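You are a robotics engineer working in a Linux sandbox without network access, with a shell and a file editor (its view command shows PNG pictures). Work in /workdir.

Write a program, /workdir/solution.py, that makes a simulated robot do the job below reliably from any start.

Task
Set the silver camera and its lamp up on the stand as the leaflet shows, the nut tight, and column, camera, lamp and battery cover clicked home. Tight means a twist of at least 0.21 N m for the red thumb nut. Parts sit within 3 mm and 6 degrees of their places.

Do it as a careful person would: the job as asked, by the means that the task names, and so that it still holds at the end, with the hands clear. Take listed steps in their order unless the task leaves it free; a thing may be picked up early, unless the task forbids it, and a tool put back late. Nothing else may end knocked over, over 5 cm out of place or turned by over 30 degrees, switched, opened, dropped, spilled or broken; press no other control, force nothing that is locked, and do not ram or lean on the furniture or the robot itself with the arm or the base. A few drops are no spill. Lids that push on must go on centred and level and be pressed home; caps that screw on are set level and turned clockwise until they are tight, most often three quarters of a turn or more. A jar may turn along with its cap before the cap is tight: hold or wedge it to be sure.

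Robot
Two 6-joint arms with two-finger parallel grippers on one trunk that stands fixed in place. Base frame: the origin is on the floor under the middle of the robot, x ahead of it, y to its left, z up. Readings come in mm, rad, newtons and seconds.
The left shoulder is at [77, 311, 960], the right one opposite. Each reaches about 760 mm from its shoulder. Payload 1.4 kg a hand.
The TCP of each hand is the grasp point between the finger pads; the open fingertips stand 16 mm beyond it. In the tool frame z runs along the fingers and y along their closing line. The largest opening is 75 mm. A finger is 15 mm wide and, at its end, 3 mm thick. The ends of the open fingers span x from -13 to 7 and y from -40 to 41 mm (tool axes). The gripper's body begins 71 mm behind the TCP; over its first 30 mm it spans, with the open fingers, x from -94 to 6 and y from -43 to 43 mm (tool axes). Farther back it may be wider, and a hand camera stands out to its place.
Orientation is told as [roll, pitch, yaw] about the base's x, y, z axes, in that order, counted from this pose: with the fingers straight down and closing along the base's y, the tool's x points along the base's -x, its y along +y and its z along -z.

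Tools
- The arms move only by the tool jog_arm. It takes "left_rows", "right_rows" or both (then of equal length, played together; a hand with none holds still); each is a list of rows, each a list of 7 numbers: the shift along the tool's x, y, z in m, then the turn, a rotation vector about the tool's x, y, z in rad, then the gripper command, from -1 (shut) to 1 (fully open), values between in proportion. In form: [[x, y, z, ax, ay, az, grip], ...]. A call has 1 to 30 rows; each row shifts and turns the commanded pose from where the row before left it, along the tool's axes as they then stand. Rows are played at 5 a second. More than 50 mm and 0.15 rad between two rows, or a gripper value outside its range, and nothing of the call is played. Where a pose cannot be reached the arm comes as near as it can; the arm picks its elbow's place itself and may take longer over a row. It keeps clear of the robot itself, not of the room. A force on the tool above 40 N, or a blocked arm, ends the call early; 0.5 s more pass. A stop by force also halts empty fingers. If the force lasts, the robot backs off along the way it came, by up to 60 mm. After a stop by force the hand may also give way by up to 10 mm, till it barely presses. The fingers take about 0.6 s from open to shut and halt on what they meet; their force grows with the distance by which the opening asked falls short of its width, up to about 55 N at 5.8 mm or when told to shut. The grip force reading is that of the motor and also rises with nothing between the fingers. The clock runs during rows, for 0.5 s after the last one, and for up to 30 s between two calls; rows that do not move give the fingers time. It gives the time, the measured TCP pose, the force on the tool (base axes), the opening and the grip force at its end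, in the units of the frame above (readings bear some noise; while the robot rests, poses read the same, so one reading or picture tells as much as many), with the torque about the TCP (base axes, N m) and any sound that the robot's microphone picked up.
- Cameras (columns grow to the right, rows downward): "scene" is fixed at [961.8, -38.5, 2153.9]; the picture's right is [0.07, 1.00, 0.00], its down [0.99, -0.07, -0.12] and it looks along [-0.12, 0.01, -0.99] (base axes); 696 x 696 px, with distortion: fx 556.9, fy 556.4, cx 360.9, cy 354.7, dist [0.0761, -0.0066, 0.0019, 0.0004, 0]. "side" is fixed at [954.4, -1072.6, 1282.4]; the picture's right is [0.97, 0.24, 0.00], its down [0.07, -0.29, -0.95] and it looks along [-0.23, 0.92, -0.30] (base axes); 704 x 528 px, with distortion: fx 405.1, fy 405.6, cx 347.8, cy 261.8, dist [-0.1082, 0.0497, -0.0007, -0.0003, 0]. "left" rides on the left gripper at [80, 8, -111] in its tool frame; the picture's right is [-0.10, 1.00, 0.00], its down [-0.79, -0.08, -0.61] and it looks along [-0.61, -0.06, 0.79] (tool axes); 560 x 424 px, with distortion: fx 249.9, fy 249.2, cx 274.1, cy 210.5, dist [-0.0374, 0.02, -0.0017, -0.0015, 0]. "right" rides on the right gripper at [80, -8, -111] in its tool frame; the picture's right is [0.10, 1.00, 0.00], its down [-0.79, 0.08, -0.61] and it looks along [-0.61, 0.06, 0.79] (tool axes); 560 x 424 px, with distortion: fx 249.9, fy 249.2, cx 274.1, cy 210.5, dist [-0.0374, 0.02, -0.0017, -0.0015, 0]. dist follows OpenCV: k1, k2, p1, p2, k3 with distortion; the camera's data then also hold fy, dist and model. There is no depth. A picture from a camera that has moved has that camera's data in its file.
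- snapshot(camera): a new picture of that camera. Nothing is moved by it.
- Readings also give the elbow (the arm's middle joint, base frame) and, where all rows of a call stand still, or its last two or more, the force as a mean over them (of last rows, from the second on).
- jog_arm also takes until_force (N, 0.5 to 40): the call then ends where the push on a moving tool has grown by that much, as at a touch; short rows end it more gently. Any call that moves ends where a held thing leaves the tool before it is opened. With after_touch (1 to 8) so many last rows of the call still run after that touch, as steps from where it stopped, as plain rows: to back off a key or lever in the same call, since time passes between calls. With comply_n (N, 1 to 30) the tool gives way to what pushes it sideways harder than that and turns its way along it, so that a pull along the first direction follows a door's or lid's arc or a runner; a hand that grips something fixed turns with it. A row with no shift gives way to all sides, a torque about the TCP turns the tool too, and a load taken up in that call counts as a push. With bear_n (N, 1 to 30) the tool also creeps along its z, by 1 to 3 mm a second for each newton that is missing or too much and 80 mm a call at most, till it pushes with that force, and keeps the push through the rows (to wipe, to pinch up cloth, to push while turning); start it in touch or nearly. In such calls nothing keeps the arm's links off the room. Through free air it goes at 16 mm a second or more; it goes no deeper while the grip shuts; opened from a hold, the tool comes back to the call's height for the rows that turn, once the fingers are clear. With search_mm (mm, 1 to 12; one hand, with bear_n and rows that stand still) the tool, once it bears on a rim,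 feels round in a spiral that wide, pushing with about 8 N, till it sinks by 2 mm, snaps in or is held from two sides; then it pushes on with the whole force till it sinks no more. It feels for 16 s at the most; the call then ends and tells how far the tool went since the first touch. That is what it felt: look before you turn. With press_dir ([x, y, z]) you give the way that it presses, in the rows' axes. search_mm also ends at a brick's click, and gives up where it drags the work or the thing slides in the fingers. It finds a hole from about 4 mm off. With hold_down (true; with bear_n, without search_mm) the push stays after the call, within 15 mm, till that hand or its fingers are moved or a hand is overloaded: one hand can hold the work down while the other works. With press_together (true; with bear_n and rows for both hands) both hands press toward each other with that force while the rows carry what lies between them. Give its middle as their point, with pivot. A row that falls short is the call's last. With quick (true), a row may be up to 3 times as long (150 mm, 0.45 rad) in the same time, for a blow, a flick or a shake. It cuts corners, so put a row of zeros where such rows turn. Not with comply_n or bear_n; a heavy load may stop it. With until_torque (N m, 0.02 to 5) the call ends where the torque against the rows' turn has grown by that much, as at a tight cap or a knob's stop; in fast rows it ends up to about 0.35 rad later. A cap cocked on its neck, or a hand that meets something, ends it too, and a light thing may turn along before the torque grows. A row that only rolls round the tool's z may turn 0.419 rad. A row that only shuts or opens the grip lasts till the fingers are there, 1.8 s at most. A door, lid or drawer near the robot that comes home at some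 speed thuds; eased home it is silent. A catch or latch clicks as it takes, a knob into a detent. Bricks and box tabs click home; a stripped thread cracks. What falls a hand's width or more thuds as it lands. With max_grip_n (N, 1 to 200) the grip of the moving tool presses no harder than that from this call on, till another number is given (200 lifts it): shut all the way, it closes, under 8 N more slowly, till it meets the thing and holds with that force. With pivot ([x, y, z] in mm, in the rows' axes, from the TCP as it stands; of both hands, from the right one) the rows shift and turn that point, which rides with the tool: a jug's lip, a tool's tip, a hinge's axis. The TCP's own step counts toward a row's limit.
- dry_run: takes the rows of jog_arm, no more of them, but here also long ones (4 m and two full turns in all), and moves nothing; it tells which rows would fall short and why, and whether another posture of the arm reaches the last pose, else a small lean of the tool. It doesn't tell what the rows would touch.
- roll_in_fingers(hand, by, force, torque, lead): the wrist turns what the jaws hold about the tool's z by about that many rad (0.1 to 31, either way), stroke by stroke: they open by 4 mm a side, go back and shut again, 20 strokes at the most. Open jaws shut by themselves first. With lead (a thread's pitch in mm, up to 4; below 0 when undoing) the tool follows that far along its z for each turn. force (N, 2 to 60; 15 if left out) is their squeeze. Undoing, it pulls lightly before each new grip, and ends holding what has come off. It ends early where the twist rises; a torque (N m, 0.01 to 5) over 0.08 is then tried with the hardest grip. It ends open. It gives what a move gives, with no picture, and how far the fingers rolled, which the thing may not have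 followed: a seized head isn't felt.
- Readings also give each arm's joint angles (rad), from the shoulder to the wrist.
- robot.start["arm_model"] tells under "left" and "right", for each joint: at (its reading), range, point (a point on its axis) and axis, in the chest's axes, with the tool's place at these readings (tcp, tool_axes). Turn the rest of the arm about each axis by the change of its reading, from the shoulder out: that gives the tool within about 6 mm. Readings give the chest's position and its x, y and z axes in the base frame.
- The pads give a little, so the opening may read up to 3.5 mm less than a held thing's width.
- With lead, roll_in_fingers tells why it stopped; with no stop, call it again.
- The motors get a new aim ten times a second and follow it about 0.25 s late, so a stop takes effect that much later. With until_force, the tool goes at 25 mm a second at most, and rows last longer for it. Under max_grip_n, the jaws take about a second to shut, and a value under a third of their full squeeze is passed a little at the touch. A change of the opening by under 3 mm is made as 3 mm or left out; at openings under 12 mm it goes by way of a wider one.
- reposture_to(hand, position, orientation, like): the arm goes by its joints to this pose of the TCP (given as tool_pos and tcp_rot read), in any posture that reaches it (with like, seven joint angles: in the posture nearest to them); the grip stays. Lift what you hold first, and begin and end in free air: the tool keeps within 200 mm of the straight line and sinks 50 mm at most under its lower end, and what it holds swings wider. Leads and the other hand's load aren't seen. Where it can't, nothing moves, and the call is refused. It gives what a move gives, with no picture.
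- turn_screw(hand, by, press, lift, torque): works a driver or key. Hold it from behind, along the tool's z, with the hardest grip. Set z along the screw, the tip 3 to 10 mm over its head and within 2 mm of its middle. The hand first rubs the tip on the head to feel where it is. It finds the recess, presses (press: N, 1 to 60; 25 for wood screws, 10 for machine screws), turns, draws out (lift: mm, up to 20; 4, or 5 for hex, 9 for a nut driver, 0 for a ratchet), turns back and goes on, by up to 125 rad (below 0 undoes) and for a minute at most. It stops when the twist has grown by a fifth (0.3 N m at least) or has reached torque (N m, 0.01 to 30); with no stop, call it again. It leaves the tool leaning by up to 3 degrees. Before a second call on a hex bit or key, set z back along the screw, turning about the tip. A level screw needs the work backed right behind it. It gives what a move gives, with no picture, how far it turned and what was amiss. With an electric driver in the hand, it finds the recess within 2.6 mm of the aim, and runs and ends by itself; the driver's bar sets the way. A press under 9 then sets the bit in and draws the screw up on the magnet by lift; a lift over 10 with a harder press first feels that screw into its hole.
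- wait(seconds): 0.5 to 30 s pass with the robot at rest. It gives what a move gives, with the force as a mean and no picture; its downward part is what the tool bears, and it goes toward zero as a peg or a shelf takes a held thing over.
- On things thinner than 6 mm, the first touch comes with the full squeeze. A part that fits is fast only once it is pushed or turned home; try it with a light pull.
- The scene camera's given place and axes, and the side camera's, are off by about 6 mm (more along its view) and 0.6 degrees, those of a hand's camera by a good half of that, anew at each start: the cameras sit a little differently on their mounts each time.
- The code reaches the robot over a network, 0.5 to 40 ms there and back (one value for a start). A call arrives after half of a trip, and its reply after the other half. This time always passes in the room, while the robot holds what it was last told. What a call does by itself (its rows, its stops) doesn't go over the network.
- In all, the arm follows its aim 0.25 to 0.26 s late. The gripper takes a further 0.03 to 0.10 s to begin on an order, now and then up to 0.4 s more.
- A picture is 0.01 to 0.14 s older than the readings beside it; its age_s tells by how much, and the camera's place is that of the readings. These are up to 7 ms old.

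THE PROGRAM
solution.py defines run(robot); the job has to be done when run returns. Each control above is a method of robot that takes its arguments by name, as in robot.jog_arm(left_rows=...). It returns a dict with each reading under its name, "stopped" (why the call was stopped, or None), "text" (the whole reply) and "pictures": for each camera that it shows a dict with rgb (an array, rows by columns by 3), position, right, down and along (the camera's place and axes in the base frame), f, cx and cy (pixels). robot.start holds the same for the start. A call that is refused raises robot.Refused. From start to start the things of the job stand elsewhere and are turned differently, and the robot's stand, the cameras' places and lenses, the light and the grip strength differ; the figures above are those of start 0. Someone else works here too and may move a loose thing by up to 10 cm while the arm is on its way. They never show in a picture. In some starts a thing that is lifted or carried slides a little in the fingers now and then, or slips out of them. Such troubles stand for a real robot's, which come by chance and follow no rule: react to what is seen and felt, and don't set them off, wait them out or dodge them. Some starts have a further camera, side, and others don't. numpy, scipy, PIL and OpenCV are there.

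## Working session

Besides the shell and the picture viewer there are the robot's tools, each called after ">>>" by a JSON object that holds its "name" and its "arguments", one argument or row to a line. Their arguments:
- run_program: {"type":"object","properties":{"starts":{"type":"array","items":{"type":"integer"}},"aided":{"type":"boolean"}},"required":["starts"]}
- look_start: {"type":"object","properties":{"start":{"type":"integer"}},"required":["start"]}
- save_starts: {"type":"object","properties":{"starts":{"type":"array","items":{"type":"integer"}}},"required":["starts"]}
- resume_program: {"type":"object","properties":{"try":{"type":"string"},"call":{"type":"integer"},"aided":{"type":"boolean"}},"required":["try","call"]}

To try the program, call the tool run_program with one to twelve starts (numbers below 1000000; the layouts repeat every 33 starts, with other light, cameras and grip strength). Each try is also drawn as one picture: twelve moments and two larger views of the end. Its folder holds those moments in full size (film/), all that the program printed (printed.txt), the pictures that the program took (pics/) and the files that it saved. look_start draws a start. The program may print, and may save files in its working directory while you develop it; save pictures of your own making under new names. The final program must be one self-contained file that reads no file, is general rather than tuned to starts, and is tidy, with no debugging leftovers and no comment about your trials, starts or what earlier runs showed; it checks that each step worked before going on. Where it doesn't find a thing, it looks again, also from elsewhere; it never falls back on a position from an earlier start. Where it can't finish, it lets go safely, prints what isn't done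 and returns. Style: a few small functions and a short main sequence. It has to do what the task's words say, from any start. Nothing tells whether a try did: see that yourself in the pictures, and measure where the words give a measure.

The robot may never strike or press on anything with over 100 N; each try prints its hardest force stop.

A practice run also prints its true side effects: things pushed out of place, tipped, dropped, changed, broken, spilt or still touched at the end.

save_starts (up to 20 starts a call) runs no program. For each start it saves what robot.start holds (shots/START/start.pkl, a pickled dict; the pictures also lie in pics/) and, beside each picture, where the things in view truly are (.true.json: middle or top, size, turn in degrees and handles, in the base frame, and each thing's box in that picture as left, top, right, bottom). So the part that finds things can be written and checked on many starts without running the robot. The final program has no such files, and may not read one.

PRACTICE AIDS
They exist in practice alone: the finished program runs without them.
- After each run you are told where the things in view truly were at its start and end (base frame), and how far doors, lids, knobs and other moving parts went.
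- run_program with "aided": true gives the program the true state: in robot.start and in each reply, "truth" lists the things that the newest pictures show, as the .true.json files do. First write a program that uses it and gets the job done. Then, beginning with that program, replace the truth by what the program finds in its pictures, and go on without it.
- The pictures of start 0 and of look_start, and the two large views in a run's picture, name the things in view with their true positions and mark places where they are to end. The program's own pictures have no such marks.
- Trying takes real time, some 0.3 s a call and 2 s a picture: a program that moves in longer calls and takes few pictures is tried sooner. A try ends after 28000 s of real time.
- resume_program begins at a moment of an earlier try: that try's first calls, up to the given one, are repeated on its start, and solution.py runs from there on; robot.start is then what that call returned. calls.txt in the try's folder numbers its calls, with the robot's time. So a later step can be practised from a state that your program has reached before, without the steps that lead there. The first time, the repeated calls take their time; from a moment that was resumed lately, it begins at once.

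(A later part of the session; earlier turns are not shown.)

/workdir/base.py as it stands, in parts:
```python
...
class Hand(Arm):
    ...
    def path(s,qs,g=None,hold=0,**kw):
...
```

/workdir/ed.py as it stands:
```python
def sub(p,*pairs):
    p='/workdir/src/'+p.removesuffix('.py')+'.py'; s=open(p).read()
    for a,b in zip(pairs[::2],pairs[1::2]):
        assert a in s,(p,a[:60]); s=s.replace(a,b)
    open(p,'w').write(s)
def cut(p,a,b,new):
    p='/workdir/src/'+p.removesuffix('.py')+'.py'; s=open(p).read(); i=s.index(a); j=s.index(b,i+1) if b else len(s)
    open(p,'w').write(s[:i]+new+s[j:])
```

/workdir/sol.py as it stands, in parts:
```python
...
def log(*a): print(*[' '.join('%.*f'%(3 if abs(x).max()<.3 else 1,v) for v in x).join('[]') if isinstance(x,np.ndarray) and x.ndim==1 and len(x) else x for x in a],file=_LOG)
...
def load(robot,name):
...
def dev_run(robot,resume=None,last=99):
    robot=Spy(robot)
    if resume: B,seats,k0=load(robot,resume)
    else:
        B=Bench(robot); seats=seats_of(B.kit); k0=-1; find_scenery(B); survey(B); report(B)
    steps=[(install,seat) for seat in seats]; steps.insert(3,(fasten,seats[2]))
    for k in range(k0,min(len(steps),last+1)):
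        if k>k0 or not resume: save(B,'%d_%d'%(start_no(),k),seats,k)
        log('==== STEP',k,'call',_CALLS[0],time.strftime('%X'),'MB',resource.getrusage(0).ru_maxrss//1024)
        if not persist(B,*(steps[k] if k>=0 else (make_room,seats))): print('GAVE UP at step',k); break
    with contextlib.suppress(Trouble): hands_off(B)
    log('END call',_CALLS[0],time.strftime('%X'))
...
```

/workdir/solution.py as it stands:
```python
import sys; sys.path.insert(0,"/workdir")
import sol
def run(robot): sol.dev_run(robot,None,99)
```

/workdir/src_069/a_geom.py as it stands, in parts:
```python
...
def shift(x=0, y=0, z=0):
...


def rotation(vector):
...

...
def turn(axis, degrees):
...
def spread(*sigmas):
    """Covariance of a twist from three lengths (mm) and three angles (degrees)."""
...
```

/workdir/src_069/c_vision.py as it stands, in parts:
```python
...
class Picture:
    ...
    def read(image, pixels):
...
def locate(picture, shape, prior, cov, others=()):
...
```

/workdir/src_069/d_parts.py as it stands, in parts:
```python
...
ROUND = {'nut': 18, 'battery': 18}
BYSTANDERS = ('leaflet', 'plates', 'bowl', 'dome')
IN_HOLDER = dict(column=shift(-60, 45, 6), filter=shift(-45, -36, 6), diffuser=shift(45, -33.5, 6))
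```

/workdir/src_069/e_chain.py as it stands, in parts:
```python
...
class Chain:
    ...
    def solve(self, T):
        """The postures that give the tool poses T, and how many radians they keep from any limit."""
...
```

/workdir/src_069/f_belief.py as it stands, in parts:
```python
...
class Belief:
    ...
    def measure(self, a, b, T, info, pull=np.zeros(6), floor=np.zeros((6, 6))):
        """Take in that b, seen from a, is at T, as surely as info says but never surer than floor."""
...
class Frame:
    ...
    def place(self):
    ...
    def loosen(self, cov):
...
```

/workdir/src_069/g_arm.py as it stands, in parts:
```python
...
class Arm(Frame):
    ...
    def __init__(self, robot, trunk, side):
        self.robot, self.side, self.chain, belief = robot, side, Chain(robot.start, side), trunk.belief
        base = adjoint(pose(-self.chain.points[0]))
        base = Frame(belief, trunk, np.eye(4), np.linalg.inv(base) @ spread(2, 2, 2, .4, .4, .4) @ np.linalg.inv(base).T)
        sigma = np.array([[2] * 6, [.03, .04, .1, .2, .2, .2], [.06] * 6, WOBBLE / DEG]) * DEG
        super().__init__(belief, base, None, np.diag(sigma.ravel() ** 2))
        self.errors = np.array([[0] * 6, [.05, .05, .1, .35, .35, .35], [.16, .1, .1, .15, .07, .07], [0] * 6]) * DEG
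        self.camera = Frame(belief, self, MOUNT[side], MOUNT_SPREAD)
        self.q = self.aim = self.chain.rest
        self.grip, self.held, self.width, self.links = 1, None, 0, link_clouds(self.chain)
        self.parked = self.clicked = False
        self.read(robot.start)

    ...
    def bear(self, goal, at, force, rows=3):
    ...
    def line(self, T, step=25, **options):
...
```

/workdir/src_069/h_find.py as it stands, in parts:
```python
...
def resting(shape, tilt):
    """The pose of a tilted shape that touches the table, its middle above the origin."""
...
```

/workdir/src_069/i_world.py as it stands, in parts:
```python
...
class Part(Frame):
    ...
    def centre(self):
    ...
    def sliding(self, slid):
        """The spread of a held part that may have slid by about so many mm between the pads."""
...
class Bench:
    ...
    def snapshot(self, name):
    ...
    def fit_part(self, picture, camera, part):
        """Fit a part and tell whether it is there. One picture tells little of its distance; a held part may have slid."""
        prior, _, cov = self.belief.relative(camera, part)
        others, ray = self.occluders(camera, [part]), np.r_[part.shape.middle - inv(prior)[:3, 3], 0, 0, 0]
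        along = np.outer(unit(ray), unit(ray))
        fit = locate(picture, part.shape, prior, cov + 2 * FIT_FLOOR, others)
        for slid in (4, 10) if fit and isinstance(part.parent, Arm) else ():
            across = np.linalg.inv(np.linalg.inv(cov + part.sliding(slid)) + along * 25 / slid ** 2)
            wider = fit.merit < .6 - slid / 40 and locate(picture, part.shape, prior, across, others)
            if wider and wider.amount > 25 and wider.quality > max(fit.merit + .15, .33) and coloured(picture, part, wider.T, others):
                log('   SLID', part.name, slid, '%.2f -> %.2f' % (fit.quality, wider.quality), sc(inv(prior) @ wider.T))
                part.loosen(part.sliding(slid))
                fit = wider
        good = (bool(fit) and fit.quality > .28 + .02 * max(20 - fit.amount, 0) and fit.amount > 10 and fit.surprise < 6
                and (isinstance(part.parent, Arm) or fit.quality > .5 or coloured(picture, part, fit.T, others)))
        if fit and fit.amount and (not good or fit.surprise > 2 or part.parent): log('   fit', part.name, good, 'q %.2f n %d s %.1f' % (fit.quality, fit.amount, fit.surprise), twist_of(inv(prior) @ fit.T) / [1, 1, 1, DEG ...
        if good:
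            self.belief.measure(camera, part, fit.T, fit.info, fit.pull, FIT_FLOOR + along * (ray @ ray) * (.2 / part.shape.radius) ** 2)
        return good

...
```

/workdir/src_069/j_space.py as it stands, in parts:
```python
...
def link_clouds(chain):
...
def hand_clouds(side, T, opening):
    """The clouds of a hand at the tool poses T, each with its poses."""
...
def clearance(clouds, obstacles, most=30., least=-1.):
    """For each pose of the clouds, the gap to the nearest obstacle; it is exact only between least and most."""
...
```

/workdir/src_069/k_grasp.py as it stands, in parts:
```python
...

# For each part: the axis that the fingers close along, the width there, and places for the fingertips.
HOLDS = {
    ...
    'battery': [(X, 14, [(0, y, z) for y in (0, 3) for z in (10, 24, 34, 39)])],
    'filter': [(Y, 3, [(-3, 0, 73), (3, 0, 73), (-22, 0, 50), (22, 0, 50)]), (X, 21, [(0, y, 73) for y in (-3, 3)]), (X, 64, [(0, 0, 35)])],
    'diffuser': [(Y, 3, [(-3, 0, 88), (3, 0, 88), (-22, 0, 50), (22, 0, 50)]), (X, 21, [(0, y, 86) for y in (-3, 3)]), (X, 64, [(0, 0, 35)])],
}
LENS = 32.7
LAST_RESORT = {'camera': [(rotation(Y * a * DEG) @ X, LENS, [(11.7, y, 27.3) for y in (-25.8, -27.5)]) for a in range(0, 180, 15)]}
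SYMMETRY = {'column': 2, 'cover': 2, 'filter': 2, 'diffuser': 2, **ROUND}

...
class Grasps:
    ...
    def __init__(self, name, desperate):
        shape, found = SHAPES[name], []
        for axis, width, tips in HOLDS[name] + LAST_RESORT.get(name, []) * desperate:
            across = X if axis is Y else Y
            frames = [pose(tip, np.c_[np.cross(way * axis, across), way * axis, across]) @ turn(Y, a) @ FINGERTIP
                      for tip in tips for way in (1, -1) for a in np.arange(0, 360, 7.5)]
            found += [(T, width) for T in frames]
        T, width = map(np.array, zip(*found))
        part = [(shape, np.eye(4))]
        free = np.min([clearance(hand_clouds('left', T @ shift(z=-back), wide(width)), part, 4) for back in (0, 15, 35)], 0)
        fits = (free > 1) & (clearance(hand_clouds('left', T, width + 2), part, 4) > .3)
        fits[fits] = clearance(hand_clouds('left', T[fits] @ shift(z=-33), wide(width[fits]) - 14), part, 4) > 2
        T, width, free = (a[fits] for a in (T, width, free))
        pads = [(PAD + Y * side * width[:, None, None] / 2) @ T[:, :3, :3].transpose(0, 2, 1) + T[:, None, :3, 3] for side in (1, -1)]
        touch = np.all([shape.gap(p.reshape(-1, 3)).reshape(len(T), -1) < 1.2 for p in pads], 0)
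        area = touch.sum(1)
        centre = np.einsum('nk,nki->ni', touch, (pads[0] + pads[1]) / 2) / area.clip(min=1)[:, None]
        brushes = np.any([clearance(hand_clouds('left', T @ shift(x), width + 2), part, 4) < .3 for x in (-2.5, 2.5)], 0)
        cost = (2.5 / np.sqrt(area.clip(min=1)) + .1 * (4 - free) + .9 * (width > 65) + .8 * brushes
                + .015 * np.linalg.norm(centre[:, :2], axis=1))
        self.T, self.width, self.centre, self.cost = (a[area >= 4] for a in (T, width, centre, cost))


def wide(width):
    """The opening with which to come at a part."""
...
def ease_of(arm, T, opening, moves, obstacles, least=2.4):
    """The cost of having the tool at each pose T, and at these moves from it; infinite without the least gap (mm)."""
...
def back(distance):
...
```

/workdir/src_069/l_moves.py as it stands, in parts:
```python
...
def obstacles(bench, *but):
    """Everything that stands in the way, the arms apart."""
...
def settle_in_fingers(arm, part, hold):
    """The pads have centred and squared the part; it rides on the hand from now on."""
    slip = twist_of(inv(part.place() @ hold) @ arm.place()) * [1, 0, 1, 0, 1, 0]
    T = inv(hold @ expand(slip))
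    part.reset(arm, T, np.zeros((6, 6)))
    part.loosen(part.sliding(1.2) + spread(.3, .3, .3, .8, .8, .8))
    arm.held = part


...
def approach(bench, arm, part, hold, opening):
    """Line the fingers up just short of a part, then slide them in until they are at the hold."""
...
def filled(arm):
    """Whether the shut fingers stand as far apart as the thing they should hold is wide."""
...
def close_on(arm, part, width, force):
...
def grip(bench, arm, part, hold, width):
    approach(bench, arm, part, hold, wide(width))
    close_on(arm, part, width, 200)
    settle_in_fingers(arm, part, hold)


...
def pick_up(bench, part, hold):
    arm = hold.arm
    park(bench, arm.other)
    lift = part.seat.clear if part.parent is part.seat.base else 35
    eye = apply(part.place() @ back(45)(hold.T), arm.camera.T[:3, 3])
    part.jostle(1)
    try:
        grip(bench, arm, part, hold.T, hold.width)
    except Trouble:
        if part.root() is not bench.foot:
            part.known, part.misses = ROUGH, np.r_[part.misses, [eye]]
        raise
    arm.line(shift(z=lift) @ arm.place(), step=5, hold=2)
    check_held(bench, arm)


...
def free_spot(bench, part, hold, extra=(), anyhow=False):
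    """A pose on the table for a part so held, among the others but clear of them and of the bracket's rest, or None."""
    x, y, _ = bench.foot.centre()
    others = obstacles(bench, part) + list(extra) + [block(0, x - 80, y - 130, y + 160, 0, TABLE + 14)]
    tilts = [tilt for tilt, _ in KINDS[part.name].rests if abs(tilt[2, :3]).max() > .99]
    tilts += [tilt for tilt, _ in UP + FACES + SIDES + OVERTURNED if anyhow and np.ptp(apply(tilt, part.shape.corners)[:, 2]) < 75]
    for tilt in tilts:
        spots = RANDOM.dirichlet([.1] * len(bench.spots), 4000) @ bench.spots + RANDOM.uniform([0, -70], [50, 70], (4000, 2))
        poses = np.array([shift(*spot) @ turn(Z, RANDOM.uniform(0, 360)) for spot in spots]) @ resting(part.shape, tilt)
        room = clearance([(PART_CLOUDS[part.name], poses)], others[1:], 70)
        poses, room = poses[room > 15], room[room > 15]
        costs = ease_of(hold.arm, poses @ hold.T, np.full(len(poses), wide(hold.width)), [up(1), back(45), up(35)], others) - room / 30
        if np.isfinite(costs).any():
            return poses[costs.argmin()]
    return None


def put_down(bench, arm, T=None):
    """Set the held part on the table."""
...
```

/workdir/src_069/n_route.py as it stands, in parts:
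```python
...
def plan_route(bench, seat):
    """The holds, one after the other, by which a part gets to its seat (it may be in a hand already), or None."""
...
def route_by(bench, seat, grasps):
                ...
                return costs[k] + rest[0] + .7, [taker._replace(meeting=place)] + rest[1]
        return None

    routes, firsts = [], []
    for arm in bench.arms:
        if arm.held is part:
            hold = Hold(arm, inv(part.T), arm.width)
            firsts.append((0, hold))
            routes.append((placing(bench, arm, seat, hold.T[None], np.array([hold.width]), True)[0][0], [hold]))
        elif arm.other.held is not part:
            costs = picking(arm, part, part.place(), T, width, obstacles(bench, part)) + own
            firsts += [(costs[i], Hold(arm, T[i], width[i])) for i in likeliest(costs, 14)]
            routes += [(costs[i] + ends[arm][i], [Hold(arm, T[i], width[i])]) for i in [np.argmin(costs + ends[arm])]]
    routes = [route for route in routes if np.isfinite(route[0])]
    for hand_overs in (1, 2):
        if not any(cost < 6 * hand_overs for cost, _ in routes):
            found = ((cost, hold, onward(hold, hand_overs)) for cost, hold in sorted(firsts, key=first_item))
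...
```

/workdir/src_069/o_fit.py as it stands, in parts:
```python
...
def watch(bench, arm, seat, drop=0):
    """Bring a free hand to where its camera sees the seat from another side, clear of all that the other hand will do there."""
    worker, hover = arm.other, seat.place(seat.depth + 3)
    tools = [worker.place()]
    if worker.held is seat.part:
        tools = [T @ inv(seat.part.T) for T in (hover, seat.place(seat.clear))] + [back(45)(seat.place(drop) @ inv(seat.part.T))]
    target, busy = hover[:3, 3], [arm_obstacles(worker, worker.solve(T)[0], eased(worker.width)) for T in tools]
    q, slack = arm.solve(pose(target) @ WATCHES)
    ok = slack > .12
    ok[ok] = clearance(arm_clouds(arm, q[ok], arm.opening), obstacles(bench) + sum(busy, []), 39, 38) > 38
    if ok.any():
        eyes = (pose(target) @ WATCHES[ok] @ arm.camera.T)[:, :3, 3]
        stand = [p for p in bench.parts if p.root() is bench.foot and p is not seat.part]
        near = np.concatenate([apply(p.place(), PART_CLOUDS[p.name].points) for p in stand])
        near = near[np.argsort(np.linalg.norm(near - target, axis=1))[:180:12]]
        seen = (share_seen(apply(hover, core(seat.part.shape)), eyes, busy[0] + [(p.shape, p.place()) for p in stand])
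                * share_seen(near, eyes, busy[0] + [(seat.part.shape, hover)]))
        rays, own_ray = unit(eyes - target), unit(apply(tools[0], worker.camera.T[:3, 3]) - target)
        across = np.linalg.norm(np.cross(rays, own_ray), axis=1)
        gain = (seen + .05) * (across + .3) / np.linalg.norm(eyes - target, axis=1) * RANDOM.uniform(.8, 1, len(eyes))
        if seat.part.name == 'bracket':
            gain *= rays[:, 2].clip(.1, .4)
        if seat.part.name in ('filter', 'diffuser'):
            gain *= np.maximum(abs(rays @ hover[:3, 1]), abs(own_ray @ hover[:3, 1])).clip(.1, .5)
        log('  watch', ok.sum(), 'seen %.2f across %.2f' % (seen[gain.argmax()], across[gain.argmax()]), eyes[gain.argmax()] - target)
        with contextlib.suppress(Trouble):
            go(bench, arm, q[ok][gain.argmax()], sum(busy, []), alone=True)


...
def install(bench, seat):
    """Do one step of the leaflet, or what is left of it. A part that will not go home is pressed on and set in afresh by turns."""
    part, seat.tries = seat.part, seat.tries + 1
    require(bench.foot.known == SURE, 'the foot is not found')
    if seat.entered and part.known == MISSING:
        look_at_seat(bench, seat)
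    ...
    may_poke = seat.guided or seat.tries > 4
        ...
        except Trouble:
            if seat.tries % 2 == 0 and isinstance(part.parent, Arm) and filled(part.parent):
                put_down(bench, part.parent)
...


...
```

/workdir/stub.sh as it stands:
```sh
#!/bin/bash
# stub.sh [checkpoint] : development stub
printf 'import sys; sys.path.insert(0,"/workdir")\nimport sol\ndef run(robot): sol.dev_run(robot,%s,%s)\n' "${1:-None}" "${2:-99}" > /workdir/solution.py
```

```bash
cd /workdir && python - <<'E'
from ed import *
sub('d_parts',"BYSTANDERS = (","SHEETS = ('filter', 'diffuser')\nBYSTANDERS = (")
sub('k_grasp',
"""LAST_RESORT = {'camera': [(rotation(Y * a * DEG) @ X, LENS, [(11.7, y, 27.3) for y in (-25.8, -27.5)]) for a in range(0, 180, 15)]}
""","""LAST_RESORT = {'camera': [(rotation(Y * a * DEG) @ X, LENS, [(11.7, y, 27.3) for y in (-25.8, -27.5)]) for a in range(0, 180, 15)],
               'filter': [(X, width, [(0, y, z) for y in (5.8, 6.8)]) for width, z in ((21, 73), (64, 35))],
               'diffuser': [(X, width, [(0, y, z) for y in (5.8, 6.8)]) for width, z in ((21, 80), (64, 35))]}
PINCH = 3
""",
".9 * (width > 65) + .8 * brushes",".9 * (width > 65) + 1.5 * (width == PINCH) + .8 * brushes",
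"(Y, 3, [","(Y, PINCH, [")
sub('k_grasp',"PINCH = 3\n","","LENS = 32.7\n","","# For each part: the axis that","PINCH, LENS = 3, 32.7\n\n# For each part: the axis that")
sub('i_world',
'''"""Fit a part and tell whether it is there. One picture tells little of its distance; a held part may have slid."""''',
'''"""Fit a part and tell whether it is there. One picture tells little of its distance; a held part may have slid.

        A pinched sheet shows edge-on to its own hand's camera, which cannot tell its edge from its face and so does not place it.
        """''',
"""        fit = locate(picture, part.shape, prior, cov + 2 * FIT_FLOOR, others)
        for slid in (4, 10) if fit and isinstance(part.parent, Arm) else ():""",
"""        held = isinstance(part.parent, Arm)
        edge_on = held and part.parent.camera is camera and part.parent.width == PINCH
        fit = locate(picture, part.shape, prior, cov + 2 * FIT_FLOOR, others)
        for slid in (4, 10) if fit and held and not edge_on else ():""",
"and (isinstance(part.parent, Arm) or fit.quality > .5","and (held or fit.quality > .5",
"        if good:\n            self.belief.measure(camera, part","        if good and not edge_on:\n            self.belief.measure(camera, part")
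sub('g_arm',"self.grip, self.held, self.width, self.links = 1, None, 0, link_clouds(self.chain)","self.grip, self.held, self.width, self.failures, self.links = 1, None, 0, 0, link_clouds(self.chain)")
sub('l_moves',"""    part.loosen(part.sliding(1.2) + spread(.3, .3, .3, .8, .8, .8))
    arm.held = part
""","""    part.loosen(part.sliding(1.2) + spread(.3, .3, .3, .8, .8, .8) * (arm.width != PINCH))
    arm.held, arm.failures = part, 0
""",
"""    approach(bench, arm, part, hold, wide(width))
    close_on(""","""    \"\"\"Take a part. For a sheet that lies flat, the fingertips first come down on the table.\"\"\"
    approach(bench, arm, part, hold, wide(width))
    if part.centre()[2] < TABLE + 3.5:
        arm.bear(up(-4)(arm.place()), np.eye(4), -2 * Z)
    close_on(""")
sub('n_route',"np.array([hold.width]), True)[0][0], [hold]))","np.array([hold.width]), True)[0][0] + 3 * arm.failures, [hold]))")
sub('o_fit',"in ('filter', 'diffuser'):","in SHEETS:",
"""    except Trouble:
        if arm.held:
            arm.line(up(""","""    except Trouble:
        arm.failures += 1
        if arm.held:
            arm.line(up(""",
"""pressed on and set in afresh by turns.\"\"\"""","""pressed on and set in afresh by turns.

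    For a new hold it is laid down, but a sheet changes hands instead.
    \"\"\"""",
"if seat.tries % 2 == 0 and isinstance(part.parent, Arm) and filled(part.parent):","if seat.tries % 2 == 0 and part.name not in SHEETS and isinstance(part.parent, Arm) and filled(part.parent):")
E
grep -n "'filter'" src/*.py | cut -c1-170; sed -n 50,89p sol.py; cat src/m_survey.py | sed -n 60,171p
```

```text
src/d_parts.py:129:    ('column', 'any', 360, UP + FACES[:1] + SIDES[:1]), ('filter', 'amber', 360, FACES[:1]), ('diffuser', 'grey', 360, FACES[:1]))}
src/d_parts.py:133:SHEETS = ('filter', 'diffuser')
src/k_grasp.py:22:    'filter': [(Y, PINCH, [(-3, 0, 73), (3, 0, 73), (-22, 0, 50), (22, 0, 50)]), (X, 21, [(0, y, 73) for y in (-3, 3)]), (X, 64, [(0, 0, 35)])],
src/k_grasp.py:26:               'filter': [(X, width, [(0, y, z) for y in (5.8, 6.8)]) for width, z in ((21, 73), (64, 35))],
src/k_grasp.py:28:SYMMETRY = {'column': 2, 'cover': 2, 'filter': 2, 'diffuser': 2, **ROUND}
src/o_fit.py:331:            Seat(parts['filter'], lamp, (0, -20, 4.3), 95, 57.7, (0, 6, 14)),
    return bench.kit
def report(B):
    TP=truth_poses(); off=pose(TP['foot'][:3,3]-B.foot.place()[:3,3]); line='REPORT %d off %s'%(start_no(),off[:2,3].round())
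    for k,p in B.kit.items():
        if p.known<SURE: line+=' %s:%s'%(k,'MR'[p.known]); continue
        best=(1e9,0,0)
        for kk,T in TP.items():
            if kk.rstrip('2')==p.name:
                for a in np.arange(0,360,{'foot':180,'cover':180,'nut':3,'battery':3}.get(p.name,360)):
                    d=np.linalg.norm(apply(off,p.centre())-apply(T,p.shape.middle)); e=np.linalg.norm(rotvec(inv(T@turn(Z,a))@p.place()))/DEG; best=min(best,(d+e,d,e))
        if best[1]>5 or best[2]>4: line+=' %s(%d,%d)'%(k,*best[1:])
    log(line,'calls',_CALLS[0],'pics',_N[0])
def sc(T): return twist_of(T)/[1,1,1,DEG,DEG,DEG]
def tool(p,az,tilt): return pose(p)@turn(Z,az)@turn(Y,-tilt)@FINGERS_DOWN
def view_pose(t,az,tilt,dist=170,off=22):
    T=tool([0,0,0],az,tilt); a=(37.6-off)*DEG
    return pose(np.array(t)-apply(T,np.array([80,0,-111])+dist*np.array([-np.sin(a),0,np.cos(a)])))@T

class Fake:
    def __init__(s,n): s.start=pickle.load(open(f'/workdir/shots/{n}/start.pkl','rb'))
def bystanders(P):
    f=P['foot'].place()[:3,3]; out=[]
    s=Shape(); s.solid(np.concatenate([np.c_[disc(d),[z]*20] for d,z in ((300,0),(300,90),(260,140),(160,170),(40,204))])); out.append((s.done(),shift(f[0]+259,f[1]-130,760)))
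    for d,h,x,y in ((220,82,25,-485),(200,40,245,185)):
        s=Shape(); s.prism(disc(d),0,h); out.append((s.done(),shift(f[0]+x,f[1]+y,760)))
    s=Shape(); s.solid(np.r_[box_corners(-220,220,-110,100,0,0),box_corners(-220,220,-10,60,275,275)]); out.append((s.done(),shift(f[0]+88,f[1]+478,760)@turn(Z,-48)))
    return out

def save(B,label,*extra):
    os.makedirs('/workdir/ck',exist_ok=True); r=B.robot
    for o in (B,*B.arms): o.robot=None
    name=os.getcwd().split('/')[-1][:3]+'_'+label
    pickle.dump((B,extra,_CALLS[0],_N[0]),open(f'/workdir/ck/{name}.pkl','wb')); log('CHECKPOINT',name,'call',_CALLS[0])
    for o in (B,*B.arms): o.robot=r
def load(robot,name):
    B,extra,_CALLS[0],_N[0]=pickle.load(open(f'/workdir/ck/{name}.pkl','rb'))
    for o in (B,*B.arms): o.robot=robot
    for p in B.kit.values(): p.shape=SHAPES[p.name]; p.kind=getattr(p,'kind',KINDS[p.name]); p.misses=getattr(p,'misses',np.empty((0,3)))
    for s in extra[0]: s.guided=s.part.name!='cover'
    return (B,*extra)

def views_of(bench, views, point, *but):
    """The views that show a point, the best first, and what they are worth together."""
    views = sorted((v for v in views if v.shows(point[None], bench.around(*but))[0]), key=lambda v: -worth(point, v.eye))
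    return views, sum(worth(point, v.eye) * novelty(point, v.eye[None], views[:i])[0] for i, v in enumerate(views))


def wants(bench, views):
    """The points that need more looking at: how much more, the views of them so far, and what may hide them."""
    targets = [(p.centre(), 2.2 if p.name in ('bracket', 'lamp', 'camera') else 1.3, 1, [p]) for p in bench.kit.values() if p.known == ROUGH]
    if any(p.known == MISSING for p in bench.kit.values()):
        free = np.min([shape.gap(apply(inv(T), CELLS)) for shape, T, _ in bench.around()] + [CELLS[:, 2]], 0) > -5
        targets += [(cell, 1, .06, []) for cell in CELLS[free]]
    return [(point, weight, need - had, old, bench.around(*but)) for point, need, weight, but in targets
            for old, had in [views_of(bench, views, point, *but)] if had < need]


def best_viewpoint(bench, views, lens, tried):
    """The arm and posture from which most of what is wanted can be seen, or None."""
    options, targets = [], wants(bench, views)
    for arm in bench.arms:
        q, slack = arm.solve(VIEWPOINTS)
        some = np.setdiff1d(np.flatnonzero(slack > .15), tried)
        cameras, gain = VIEWPOINTS[some] @ arm.camera.T, np.zeros(len(some))
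        eyes, mount = cameras[:, :3, 3], View(lens[arm], arm.camera.T, [(shape, T, 8) for shape, T in gripper(np.eye(4), arm.opening)])
        for point, weight, lack, old, others in targets:
            seen = mount.shows(np.einsum('nji,nj->ni', VIEWPOINTS[some, :3, :3], point - VIEWPOINTS[some, :3, 3]), [], 45)
            for shape, T, _ in others:
                seen[seen] = ~shape.hides(apply(inv(T), point), apply(inv(T), eyes[seen]), 0)
            gain += seen * weight * np.minimum(worth(point, eyes) * novelty(point, eyes, old), lack + .3)
        best = np.argsort(-gain)[:200]
        room = clearance(carrying(arm, q[some[best]]), obstacles(bench, arm.held) + [UNSEEN_THINGS], 50)
        options += [(gain[i] * (.4 if arm.held else 1), arm, some[i], q[some[i]]) for i in best[room > 42][:1]]
    gain, *choice = max(options, key=lambda option: option[0], default=[0])
    return choice if gain > .06 else None


def lettering(view, T):
    """How much lighter the bracket, at the pose T in the camera's frame, is along its lettered front than along its back."""
    picture, rows = view.picture, [np.array([(x, y, 9.3) for x in np.r_[-78:-47, 48:79]]) for y in (-12, 12)]
    pixels = np.array([picture.project(apply(T, row)) for row in rows])
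    seen = picture.inside(pixels).all(0) & ~np.any([SHAPES['bracket'].hides(inv(T)[:3, 3], row + Z, 0) for row in rows], 0)
    front, rear = np.log(picture.read(picture.rgb.min(2), pixels) + 4)
    return seen @ np.clip(front - rear, -.5, .5) * unit(inv(T)[:3, 3])[2].clip(min=0) ** 2


def judge(bench, part, start, views):
    """The merit of the pose, at or near the start, that best explains all views of a part, and that pose."""
    shape, others, poses, verdicts = bench.whole(part), bench.around(part), [start], []
    centre = apply(start, part.shape.middle)
    views = views_of(bench, views, centre, part)[0][:4]
    for view in views[:3]:
        for _, T in find(view, part.kind, shape, np.repeat(centre[:2], 2) + [-24, 25] * 2, others)[:4]:
            if all(abs(apply(T, shape.corners) - apply(other, shape.corners)).max() > 5 for other in poses):
                poses.append(T)
    for T in poses:
        fits = [view.locate(shape, T, lying(part.name, shape, T, 2, 1.5) / 2 + spread(1.2, 1.2, 1.2, .7, .7, .7), others) for view in views]
        amounts, merits = np.array([(0, 0)] + [(fit.amount, fit.merit) for fit in fits if fit]).T
        letters = sum(lettering(view, fit.T) for view, fit in zip(views, fits) if fit) if part.name == 'bracket' else 0
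        shown = max((showing(view, shape, fit) for view, fit in zip(views, fits) if fit and fit.amount), default=0)
        verdicts.append((amounts @ (merits - .25) + 2 * letters, shown * amounts @ merits / (amounts.sum() + 1)))
    best = max(range(len(poses)), key=verdicts.__getitem__)
    log('   judge', part.name, len(views), 'best', best, *['%.0f/%.2f' % v for v in sorted(verdicts)[::-1][:3]], poses[best][:3, 3])
    return verdicts[best][1], poses[best]


def confirm(bench, part, starts, views, least):
    """Settle a part at the best pose near these starts if that has the least merit, else count it missing."""
    merit, T = max((judge(bench, part, start, views) for start in starts), key=first_item)
    if part.parent and merit > PASSABLE and T is starts[0]:
        part.known = SURE
    elif merit > least:
        part.lay(T, SURE)
        bench.spots.append(part.centre()[:2])
    else:
        part.lay(T, MISSING)


def survey(bench):
    """Find every part that is missing or in doubt: from above, then with the hand cameras from several sides."""
    def having(known):
        return [p for p in bench.kit.values() if p.known == known]

    if len(having(SURE)) == len(bench.kit):
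        return
    for arm in bench.arms:
        park(bench, arm)
    above, views, tried, ghosts = overhead(bench), [], [], collections.defaultdict(list)
    look_for(bench, above, [p for p in having(MISSING) + having(ROUGH) if p.name in FINDABLE], WORK_AREA, .13)
    lens, choice = {arm: Picture(bench.robot.start['pictures'][arm.side]) for arm in bench.arms}, True
    while having(ROUGH) or having(MISSING) and choice:
        choice = len(tried) < 30 and best_viewpoint(bench, views, lens, tried)
        if choice:
            arm, index, q = choice
            tried.append(index)
            with contextlib.suppress(Trouble):
                park(bench, arm.other)
                go(bench, arm, q, [UNSEEN_THINGS])
                views += [view for view in [bench.look(arm, True)] if view.placed]
                for view in views[-1:]:
                    look_for(bench, view, having(MISSING), view.near(WORK_AREA), .25)
        unfinished = [point for point, *_ in wants(bench, views)] if choice and len(tried) % 10 else []
        for part in having(ROUGH):
            if not any(np.allclose(point, part.centre()) for point in unfinished):
                confirm(bench, part, [part.place()], views, CONVINCING)
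                if part.known == MISSING:
                    ghosts[part.name].append(part.place())
                    if len(ghosts[part.name]) < 6:
                        look_again(bench, part, [above] + views, ghosts[part.name])
    for part in having(MISSING):
        if ghosts[part.name]:
            confirm(bench, part, ghosts[part.name], views, PASSABLE + .08 * (part.name in ROUND))
```

```bash
cd /workdir && python - <<'E'
s=open('sol.py').read()
s=s.replace("    if resume: B,seats,k0=load(robot,resume)\n","    if resume:\n        B,seats,k0=load(robot,resume)\n        if os.path.exists('/workdir/HOOK'): exec(open('/workdir/HOOK').read(),dict(globals(),B=B,seats=seats))\n")
s=s.replace("    for s in extra[0]: s.guided","    for a in B.arms: a.failures=0\n    for s in extra[0]: s.guided")
open('sol.py','w').write(s)
E
cat > HOOK <<'E'
seat=seats[8]; route=plan_route(B,seat); pick_up(B,seat.part,route[0]); put_down(B,route[0].arm); log('HOOK laid down')
E
./stub.sh "'071_140_9'" 9
```

```text
(no output)
```

>>> {"name": "resume_program", "arguments": {
  "try": "runs/071_start140",
  "call": 778
}}

```text
start 140: the program crashed; ended at 1267 s after 13 calls; force stops 0; side effects: ps white is still touched; picture: runs/072_start140/film.png
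truly, at the start (base frame, mm): photo stand foot middle [511.0, 58.0, 782.0], turned -80.0 degrees; camera bracket middle [368.0, 78.0, 782.0], turned -94.0 degrees; green battery middle [582.0, -73.0, 785.0], turned 56.0 degrees; green battery middle [366.0, -298.0, 785.0], turned -147.0 degrees; amber filter middle [405.0, -130.0, 807.0], turned -90.0 degrees; white diffuser middle [408.0, -220.0, 816.0], turned -90.0 degrees; square column middle [486.0, -115.0, 831.0], turned -90.0 degrees; red thumb nut middle [394.0, 252.0, 768.0], turned 117.0 degrees; silver camera middle [537.0, 244.0, 790.0], turned -90.0 degrees; black photo lamp middle [468.0, 281.0, 795.0], turned -97.0 degrees; blue battery cover middle [354.0, 329.0, 766.0], turned 85.0 degrees; blue washing bowl middle [540.0, -430.0, 801.0], turned 0.0 degrees; camera parts holder middle [441.0, -175.0, 771.0], turned -90.0 degrees; photo stand leaflet middle [605.0, 528.0, 893.0], turned -48.0 degrees
truly, at the end (base frame, mm): photo stand foot middle [511.0, 58.0, 782.0], turned -80.0 degrees; camera bracket middle [511.0, 58.0, 891.0], turned -80.0 degrees; green battery middle [523.0, -15.0, 944.0], turned 23.0 degrees; green battery middle [518.0, 14.0, 944.0], turned -91.0 degrees; amber filter middle [501.0, -4.0, 938.0], turned -80.0 degrees; white diffuser middle [407.0, -221.0, 851.0], turned -90.0 degrees; square column middle [511.0, 58.0, 837.0], turned -80.0 degrees; red thumb nut middle [511.0, 58.0, 900.0], turned 10.0 degrees; silver camera middle [537.0, 244.0, 790.0], turned -90.0 degrees; black photo lamp middle [512.0, -2.0, 926.0], turned -80.0 degrees; blue battery cover middle [521.0, -1.0, 968.0], turned -80.0 degrees; camera parts holder middle [441.0, -175.0, 771.0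], turned -90.0 degrees; blue washing bowl middle [540.0, -430.0, 801.0], turned 0.0 degrees; bracket rest middle [368.0, 78.0, 767.0], turned -94.0 degrees; glass cake dome middle [770.0, -80.0, 862.0], turned 0.0 degrees; photo stand leaflet middle [605.0, 528.0, 893.0], turned -48.0 degrees
Traceback (most recent call last):
  File "solution.py", line 3, in run
    def run(robot): sol.dev_run(robot,'071_140_9',9)
                    ~~~~~~~~~~~^^^^^^^^^^^^^^^^^^^^^
  File "/workdir/sol.py", line 95, in dev_run
    if os.path.exists('/workdir/HOOK'): exec(open('/workdir/HOOK').read(),dict(globals(),B=B,seats=seats))
                                        ~~~~^^^^^^^^^^^^^^^^^^^^^^^^^^^^^^^^^^^^^^^^^^^^^^^^^^^^^^^^^^^^^^
  File "<string>", line 1, in <module>
  File "/workdir/src/l_moves.py", line 197, in put_down
    require(T is not None, 'no room to put the %s down' % part.name)
    ~~~~~~~^^^^^^^^^^^^^^^^^^^^^^^^^^^^^^^^^^^^^^^^^^^^^^^^^^^^^^^^^
  File "/workdir/src/l_moves.py", line 12, in require
    raise Trouble(what)
sol.Trouble: no room to put the diffuser down
```

```bash
cd /workdir && python - <<'E'
from ed import *
sub('l_moves',"""    for tilt in tilts:
        spots""","""    for height, tilt in itertools.product((0, 9)[:1 + anyhow], tilts):
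        spots""","shift(*spot) @ turn(Z, RANDOM","shift(*spot, height) @ turn(Z, RANDOM",
'''"""A pose on the table for a part so held, among the others but clear of them and of the bracket's rest, or None."""''',
'''"""A pose on the table (or, anyhow, just over it) for a part so held, clear of the others and of the bracket's rest, or None."""''')
E
```

```text
(no output)
```

>>> {"name": "resume_program", "arguments": {
  "try": "runs/071_start140",
  "call": 778
}}

```text
start 140: the program crashed; ended at 1267 s after 14 calls; force stops 0; side effects: ps white is still touched; picture: runs/073_start140/film.png
truly, at the start (base frame, mm): photo stand foot middle [511.0, 58.0, 782.0], turned -80.0 degrees; camera bracket middle [368.0, 78.0, 782.0], turned -94.0 degrees; green battery middle [582.0, -73.0, 785.0], turned 56.0 degrees; green battery middle [366.0, -298.0, 785.0], turned -147.0 degrees; amber filter middle [405.0, -130.0, 807.0], turned -90.0 degrees; white diffuser middle [408.0, -220.0, 816.0], turned -90.0 degrees; square column middle [486.0, -115.0, 831.0], turned -90.0 degrees; red thumb nut middle [394.0, 252.0, 768.0], turned 117.0 degrees; silver camera middle [537.0, 244.0, 790.0], turned -90.0 degrees; black photo lamp middle [468.0, 281.0, 795.0], turned -97.0 degrees; blue battery cover middle [354.0, 329.0, 766.0], turned 85.0 degrees; blue washing bowl middle [540.0, -430.0, 801.0], turned 0.0 degrees; camera parts holder middle [441.0, -175.0, 771.0], turned -90.0 degrees; photo stand leaflet middle [605.0, 528.0, 893.0], turned -48.0 degrees
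truly, at the end (base frame, mm): photo stand foot middle [511.0, 58.0, 782.0], turned -80.0 degrees; camera bracket middle [511.0, 58.0, 891.0], turned -80.0 degrees; amber filter middle [501.0, -4.0, 938.0], turned -80.0 degrees; white diffuser middle [407.0, -220.0, 852.0], turned -90.0 degrees; square column middle [511.0, 58.0, 837.0], turned -80.0 degrees; red thumb nut middle [511.0, 58.0, 900.0], turned 10.0 degrees; silver camera middle [537.0, 244.0, 790.0], turned -90.0 degrees; black photo lamp middle [512.0, -2.0, 926.0], turned -80.0 degrees; blue battery cover middle [521.0, -1.0, 968.0], turned -80.0 degrees; camera parts holder middle [441.0, -175.0, 771.0], turned -90.0 degrees; blue washing bowl middle [540.0, -430.0, 801.0], turned 0.0 degrees; bracket rest middle [368.0, 78.0, 767.0], turned -94.0 degrees; glass cake dome middle [770.0, -80.0, 862.0], turned 0.0 degrees; photo stand leaflet middle [605.0, 528.0, 893.0], turned -48.0 degrees
Traceback (most recent call last):
  File "solution.py", line 3, in run
    def run(robot): sol.dev_run(robot,'071_140_9',9)
                    ~~~~~~~~~~~^^^^^^^^^^^^^^^^^^^^^
  File "/workdir/sol.py", line 95, in dev_run
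    if os.path.exists('/workdir/HOOK'): exec(open('/workdir/HOOK').read(),dict(globals(),B=B,seats=seats))
                                        ~~~~^^^^^^^^^^^^^^^^^^^^^^^^^^^^^^^^^^^^^^^^^^^^^^^^^^^^^^^^^^^^^^
  File "<string>", line 1, in <module>
  File "/workdir/src/l_moves.py", line 197, in put_down
    require(T is not None, 'no room to put the %s down' % part.name)
    ~~~~~~~^^^^^^^^^^^^^^^^^^^^^^^^^^^^^^^^^^^^^^^^^^^^^^^^^^^^^^^^^
  File "/workdir/src/l_moves.py", line 12, in require
    raise Trouble(what)
sol.Trouble: no room to put the diffuser down
```

```bash
cd /workdir && grep ROUTE runs/073_start140/log.txt; cat > t30.py <<'E'
import sol
from sol import *
B,seats,k=load(None,'071_140_9')
seat=seats[8]; part=seat.part
route=plan_route(B,seat); h=route[0]; print(h.arm.side,h.T.round(2))
others=obstacles(B,part)
for name,tilt in (('F0',FACES[0][0]),('F1',FACES[1][0])):
  for height in (0,9,20):
    spots = RANDOM.dirichlet([.1] * len(B.spots), 4000) @ B.spots + RANDOM.uniform([0, -70], [50, 70], (4000, 2))
    poses = np.array([shift(*spot, height) @ turn(Z, RANDOM.uniform(0, 360)) for spot in spots]) @ resting(part.shape, tilt)
    room = clearance([(PART_CLOUDS[part.name], poses)], others[1:], 70); poses=poses[room>15]
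    q,slack=h.arm.solve(poses@h.T)
    print(name,height,len(poses),(slack>.07).sum(),clearance(hand_clouds(h.arm.side,(poses@h.T)[:1],37),others[:1]),
      np.isfinite(ease_of(h.arm,poses@h.T,np.full(len(poses),37.),[up(1),back(45),up(35)],others)).sum())
E
python t30.py 2>&1 | tail -12
```

```text
ROUTE diffuser 1.05 right 21 [0.0 3.0 86.0] [0.0 0.9 -0.5]
ROUTE diffuser 1.05 right 21 [0.0 3.0 86.0] [0.0 0.9 -0.5]
right [[ 0.   -1.    0.    0.  ]
 [-0.5   0.    0.87 -7.39]
 [-0.87  0.   -0.5  92.  ]
 [ 0.    0.    0.    1.  ]]
F0 0 726 0 [-159.113] 0
F0 9 719 0 [-171.928] 0
F0 20 748 0 [-160.928] 0
F1 0 718 33 [-6.897] 0
F1 9 716 27 [2.103] 5
F1 20 704 28 [13.103] 12
```

```bash
cd /workdir && python - <<'E'
from ed import *
sub('l_moves',"itertools.product((0, 9)[:1 + anyhow], tilts)","itertools.product((0, 10, 20) if anyhow else (0,), tilts)")
E
```

```text
(no output)
```

>>> {"name": "resume_program", "arguments": {
  "try": "runs/071_start140",
  "call": 778
}}

```text
start 140: the program crashed; ended at 1298 s after 25 calls; force stops 0; side effects: none; picture: runs/074_start140/film.png
truly, at the start (base frame, mm): photo stand foot middle [511.0, 58.0, 782.0], turned -80.0 degrees; camera bracket middle [368.0, 78.0, 782.0], turned -94.0 degrees; green battery middle [582.0, -73.0, 785.0], turned 56.0 degrees; green battery middle [366.0, -298.0, 785.0], turned -147.0 degrees; amber filter middle [405.0, -130.0, 807.0], turned -90.0 degrees; white diffuser middle [408.0, -220.0, 816.0], turned -90.0 degrees; square column middle [486.0, -115.0, 831.0], turned -90.0 degrees; red thumb nut middle [394.0, 252.0, 768.0], turned 117.0 degrees; silver camera middle [537.0, 244.0, 790.0], turned -90.0 degrees; black photo lamp middle [468.0,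 281.0, 795.0], turned -97.0 degrees; blue battery cover middle [354.0, 329.0, 766.0], turned 85.0 degrees; blue washing bowl middle [540.0, -430.0, 801.0], turned 0.0 degrees; camera parts holder middle [441.0, -175.0, 771.0], turned -90.0 degrees; photo stand leaflet middle [605.0, 528.0, 893.0], turned -48.0 degrees
truly, at the end (base frame, mm): photo stand foot middle [511.0, 58.0, 782.0], turned -80.0 degrees; camera bracket middle [511.0, 58.0, 891.0], turned -80.0 degrees; amber filter middle [501.0, -4.0, 938.0], turned -80.0 degrees; white diffuser middle [383.0, -360.0, 761.0], turned 163.0 degrees; square column middle [511.0, 58.0, 837.0], turned -80.0 degrees; red thumb nut middle [511.0, 58.0, 900.0], turned 10.0 degrees; silver camera middle [537.0, 244.0, 790.0], turned -90.0 degrees; black photo lamp middle [512.0, -2.0, 926.0], turned -80.0 degrees; blue battery cover middle [521.0, -1.0, 968.0], turned -80.0 degrees; camera parts holder middle [441.0, -175.0, 771.0], turned -90.0 degrees; blue washing bowl middle [540.0, -430.0, 801.0], turned 0.0 degrees; bracket rest middle [368.0, 78.0, 767.0], turned -94.0 degrees; photo stand leaflet middle [605.0, 528.0, 893.0], turned -48.0 degrees
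Traceback (most recent call last):
  File "solution.py", line 3, in run
    def run(robot): sol.dev_run(robot,'071_140_9',9)
                    ~~~~~~~~~~~^^^^^^^^^^^^^^^^^^^^^
  File "/workdir/sol.py", line 102, in dev_run
    if not persist(B,*(steps[k] if k>=0 else (make_room,seats))): print('GAVE UP at step',k); break
           ~~~~~~~^^^^^^^^^^^^^^^^^^^^^^^^^^^^^^^^^^^^^^^^^^^^^^
  File "/workdir/src/p_main.py", line 19, in persist
    survey(bench)
    ~~~~~~^^^^^^^
  File "/workdir/src/m_survey.py", line 149, in survey
    lens, choice = {arm: Picture(bench.robot.start['pictures'][arm.side]) for arm in bench.arms}, True
                                 ~~~~~~~~~~~~~~~~~~~~~~~~~~~~~^^^^^^^^^^
KeyError: 'left'
```

```bash
cd /workdir && python - <<'E'
s=open('sol.py').read()
s=s.replace("        if os.path.exists('/workdir/HOOK')","        robot.start['pictures']={c:robot.snapshot(camera=c)['pictures'][c] for c in ('left','right','scene')}\n        if os.path.exists('/workdir/HOOK')")
open('sol.py','w').write(s)
E
```

```text
(no output)
```

>>> {"name": "resume_program", "arguments": {
  "try": "runs/071_start140",
  "call": 778
}}

```text
start 140: the program ran to its end; ended at 1401 s after 95 calls; force stops 0; side effects: none; picture: runs/075_start140/film.png
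truly, at the start (base frame, mm): photo stand foot middle [511.0, 58.0, 782.0], turned -80.0 degrees; camera bracket middle [368.0, 78.0, 782.0], turned -94.0 degrees; green battery middle [582.0, -73.0, 785.0], turned 56.0 degrees; green battery middle [366.0, -298.0, 785.0], turned -147.0 degrees; amber filter middle [405.0, -130.0, 807.0], turned -90.0 degrees; white diffuser middle [408.0, -220.0, 816.0], turned -90.0 degrees; square column middle [486.0, -115.0, 831.0], turned -90.0 degrees; red thumb nut middle [394.0, 252.0, 768.0], turned 117.0 degrees; silver camera middle [537.0, 244.0, 790.0], turned -90.0 degrees; black photo lamp middle [468.0, 281.0, 795.0], turned -97.0 degrees; blue battery cover middle [354.0, 329.0, 766.0], turned 85.0 degrees; blue washing bowl middle [540.0, -430.0, 801.0], turned 0.0 degrees; camera parts holder middle [441.0, -175.0, 771.0], turned -90.0 degrees; photo stand leaflet middle [605.0, 528.0, 893.0], turned -48.0 degrees
truly, at the end (base frame, mm): photo stand foot middle [511.0, 58.0, 782.0], turned -80.0 degrees; camera bracket middle [511.0, 58.0, 891.0], turned -80.0 degrees; amber filter middle [501.0, -4.0, 938.0], turned -80.0 degrees; white diffuser middle [493.0, -6.0, 946.0], turned -80.0 degrees; square column middle [511.0, 58.0, 837.0], turned -80.0 degrees; red thumb nut middle [511.0, 58.0, 900.0], turned 10.0 degrees; silver camera middle [537.0, 244.0, 790.0], turned -90.0 degrees; black photo lamp middle [512.0, -2.0, 926.0], turned -80.0 degrees; blue battery cover middle [521.0, -1.0, 968.0], turned -80.0 degrees; camera parts holder middle [441.0, -175.0, 771.0], turned -90.0 degrees; blue washing bowl middle [540.0, -430.0, 801.0], turned 0.0 degrees; bracket rest middle [368.0, 78.0, 767.0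], turned -94.0 degrees; photo stand leaflet middle [605.0, 528.0, 893.0], turned -48.0 degrees
```

```bash
cd /workdir && cat > lg.sh <<'E'
#!/bin/bash
grep -E "${2:-ROUTE|gripped|at grip|BLOCKED|TROUBLE|HOOK|lined 6|feel|seated|judge|STOP|PUSH}" runs/$1*/log.txt | sed 's/^ *//; s/ True / T /; s/ False / F /; s/\(\.[0-9]\)[0-9][0-9]*\([] ]\)/\1\2/g; s/-0\.0/0/g; s/0\.0\([] ]\)/0\1/g' | cut -c1-${W:-140} | head -${N:-40}
E
chmod +x lg.sh; ./lg.sh 075_start140
cat > HOOK <<'E'
seat=seats[8]; route=plan_route(B,seat); pick_up(B,seat.part,route[0]); route[0].arm.failures=2; log('HOOK failures')
E
```

```text
ROUTE diffuser 1.0 right 21 [0 3.0 86.0] [0 0.9 -0.5]
at grip 18 [0.3 -0.6 -0.7 0.4 0.1 0] [-4.1 0.3 1.4]
gripped diffuser 21.0 53.3 [-2.9 0.2 -0.4]
HOOK laid down
judge diffuser 2 best 1 195/0.7 121/0.6 -0/0.2 [401.3 -309.4 761.4]
ROUTE diffuser 0.00
ROUTE diffuser 1.5 right 21 [0 5.8 80] [0 -1.0 0]
at grip 14 [-0.5 1.0 -0.4 -0.1 0 0.3] [-1.2 1.5 -1.3]
gripped diffuser 20.7 52.7 [0.5 -0.5 8.6]
lined 60.7 [-0.2 -0.4 59.4 -0.3 0.3 -0.2] [0.3 0.3 0.3]
seated diffuser [True, True] [0.1 0.3 0.1 -0.7 -0.1 0]
```

>>> {"name": "resume_program", "arguments": {
  "try": "runs/071_start140",
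  "call": 778
}}

```text
start 140: the program ran to its end; ended at 1329 s after 59 calls; force stops 0; side effects: none; picture: runs/076_start140/film.png
truly, at the start (base frame, mm): photo stand foot middle [511.0, 58.0, 782.0], turned -80.0 degrees; camera bracket middle [368.0, 78.0, 782.0], turned -94.0 degrees; green battery middle [582.0, -73.0, 785.0], turned 56.0 degrees; green battery middle [366.0, -298.0, 785.0], turned -147.0 degrees; amber filter middle [405.0, -130.0, 807.0], turned -90.0 degrees; white diffuser middle [408.0, -220.0, 816.0], turned -90.0 degrees; square column middle [486.0, -115.0, 831.0], turned -90.0 degrees; red thumb nut middle [394.0, 252.0, 768.0], turned 117.0 degrees; silver camera middle [537.0, 244.0, 790.0], turned -90.0 degrees; black photo lamp middle [468.0, 281.0, 795.0], turned -97.0 degrees; blue battery cover middle [354.0, 329.0, 766.0], turned 85.0 degrees; blue washing bowl middle [540.0, -430.0, 801.0], turned 0.0 degrees; camera parts holder middle [441.0, -175.0, 771.0], turned -90.0 degrees; photo stand leaflet middle [605.0, 528.0, 893.0], turned -48.0 degrees
truly, at the end (base frame, mm): photo stand foot middle [511.0, 58.0, 782.0], turned -80.0 degrees; camera bracket middle [511.0, 58.0, 891.0], turned -80.0 degrees; amber filter middle [501.0, -4.0, 938.0], turned -80.0 degrees; white diffuser middle [493.0, -6.0, 946.0], turned -80.0 degrees; square column middle [511.0, 58.0, 837.0], turned -80.0 degrees; red thumb nut middle [511.0, 58.0, 900.0], turned 10.0 degrees; silver camera middle [537.0, 244.0, 790.0], turned -90.0 degrees; black photo lamp middle [512.0, -2.0, 926.0], turned -80.0 degrees; blue battery cover middle [521.0, -1.0, 968.0], turned -80.0 degrees; camera parts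 holder middle [441.0, -175.0, 771.0], turned -90.0 degrees; blue washing bowl middle [540.0, -430.0, 801.0], turned 0.0 degrees; bracket rest middle [368.0, 78.0, 767.0], turned -94.0 degrees; photo stand leaflet middle [605.0, 528.0, 893.0], turned -48.0 degrees
```

```bash
cd /workdir && ./lg.sh 076_start140
```

```text
ROUTE diffuser 1.0 right 21 [0 3.0 86.0] [0 0.9 -0.5]
at grip 18 [-0.8 0.2 -0.2 -0.3 -0.1 0] [1.2 -0.3 0.8]
gripped diffuser 21.0 51.3 [1.6 0.7 -0.1]
HOOK failures
ROUTE diffuser 6.3 right 21 [-0.2 3.9 86.6] [0 0.9 -0.5]
lined 60.7 [0.2 0.2 60.8 -0.4 0.5 -0.4] [0.6 0.4 0.5]
feel 0 [1.1 -0.9 38.1 -1.9 -0.6 -0.2] [-0.7 -1.1 -0.1]
seated diffuser [True, True] [0.3 0.5 1.2 0.6 0.1 0.4]
```

```bash
cd /workdir && sed -i 's/failures=2/failures=4/' HOOK
```

```text
(no output)
```

>>> {"name": "resume_program", "arguments": {
  "try": "runs/071_start140",
  "call": 778
}}

```text
start 140: the program ran to its end; ended at 1410 s after 102 calls; force stops 0; side effects: none; picture: runs/077_start140/film.png
truly, at the start (base frame, mm): photo stand foot middle [511.0, 58.0, 782.0], turned -80.0 degrees; camera bracket middle [368.0, 78.0, 782.0], turned -94.0 degrees; green battery middle [582.0, -73.0, 785.0], turned 56.0 degrees; green battery middle [366.0, -298.0, 785.0], turned -147.0 degrees; amber filter middle [405.0, -130.0, 807.0], turned -90.0 degrees; white diffuser middle [408.0, -220.0, 816.0], turned -90.0 degrees; square column middle [486.0, -115.0, 831.0], turned -90.0 degrees; red thumb nut middle [394.0, 252.0, 768.0], turned 117.0 degrees; silver camera middle [537.0, 244.0, 790.0], turned -90.0 degrees; black photo lamp middle [468.0, 281.0, 795.0], turned -97.0 degrees; blue battery cover middle [354.0, 329.0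, 766.0], turned 85.0 degrees; blue washing bowl middle [540.0, -430.0, 801.0], turned 0.0 degrees; camera parts holder middle [441.0, -175.0, 771.0], turned -90.0 degrees; photo stand leaflet middle [605.0, 528.0, 893.0], turned -48.0 degrees
truly, at the end (base frame, mm): photo stand foot middle [511.0, 58.0, 782.0], turned -80.0 degrees; camera bracket middle [511.0, 58.0, 891.0], turned -80.0 degrees; amber filter middle [501.0, -4.0, 938.0], turned -80.0 degrees; white diffuser middle [493.0, -6.0, 946.0], turned 100.0 degrees; square column middle [511.0, 58.0, 837.0], turned -80.0 degrees; red thumb nut middle [511.0, 58.0, 900.0], turned 10.0 degrees; silver camera middle [537.0, 244.0, 790.0], turned -90.0 degrees; black photo lamp middle [512.0, -2.0, 926.0], turned -80.0 degrees; blue battery cover middle [521.0, -1.0, 968.0], turned -80.0 degrees; camera parts holder middle [441.0, -175.0, 771.0], turned -90.0 degrees; blue washing bowl middle [540.0, -430.0, 801.0], turned 0.0 degrees; bracket rest middle [368.0, 78.0, 767.0], turned -94.0 degrees; photo stand leaflet middle [605.0, 528.0, 893.0], turned -48.0 degrees
```

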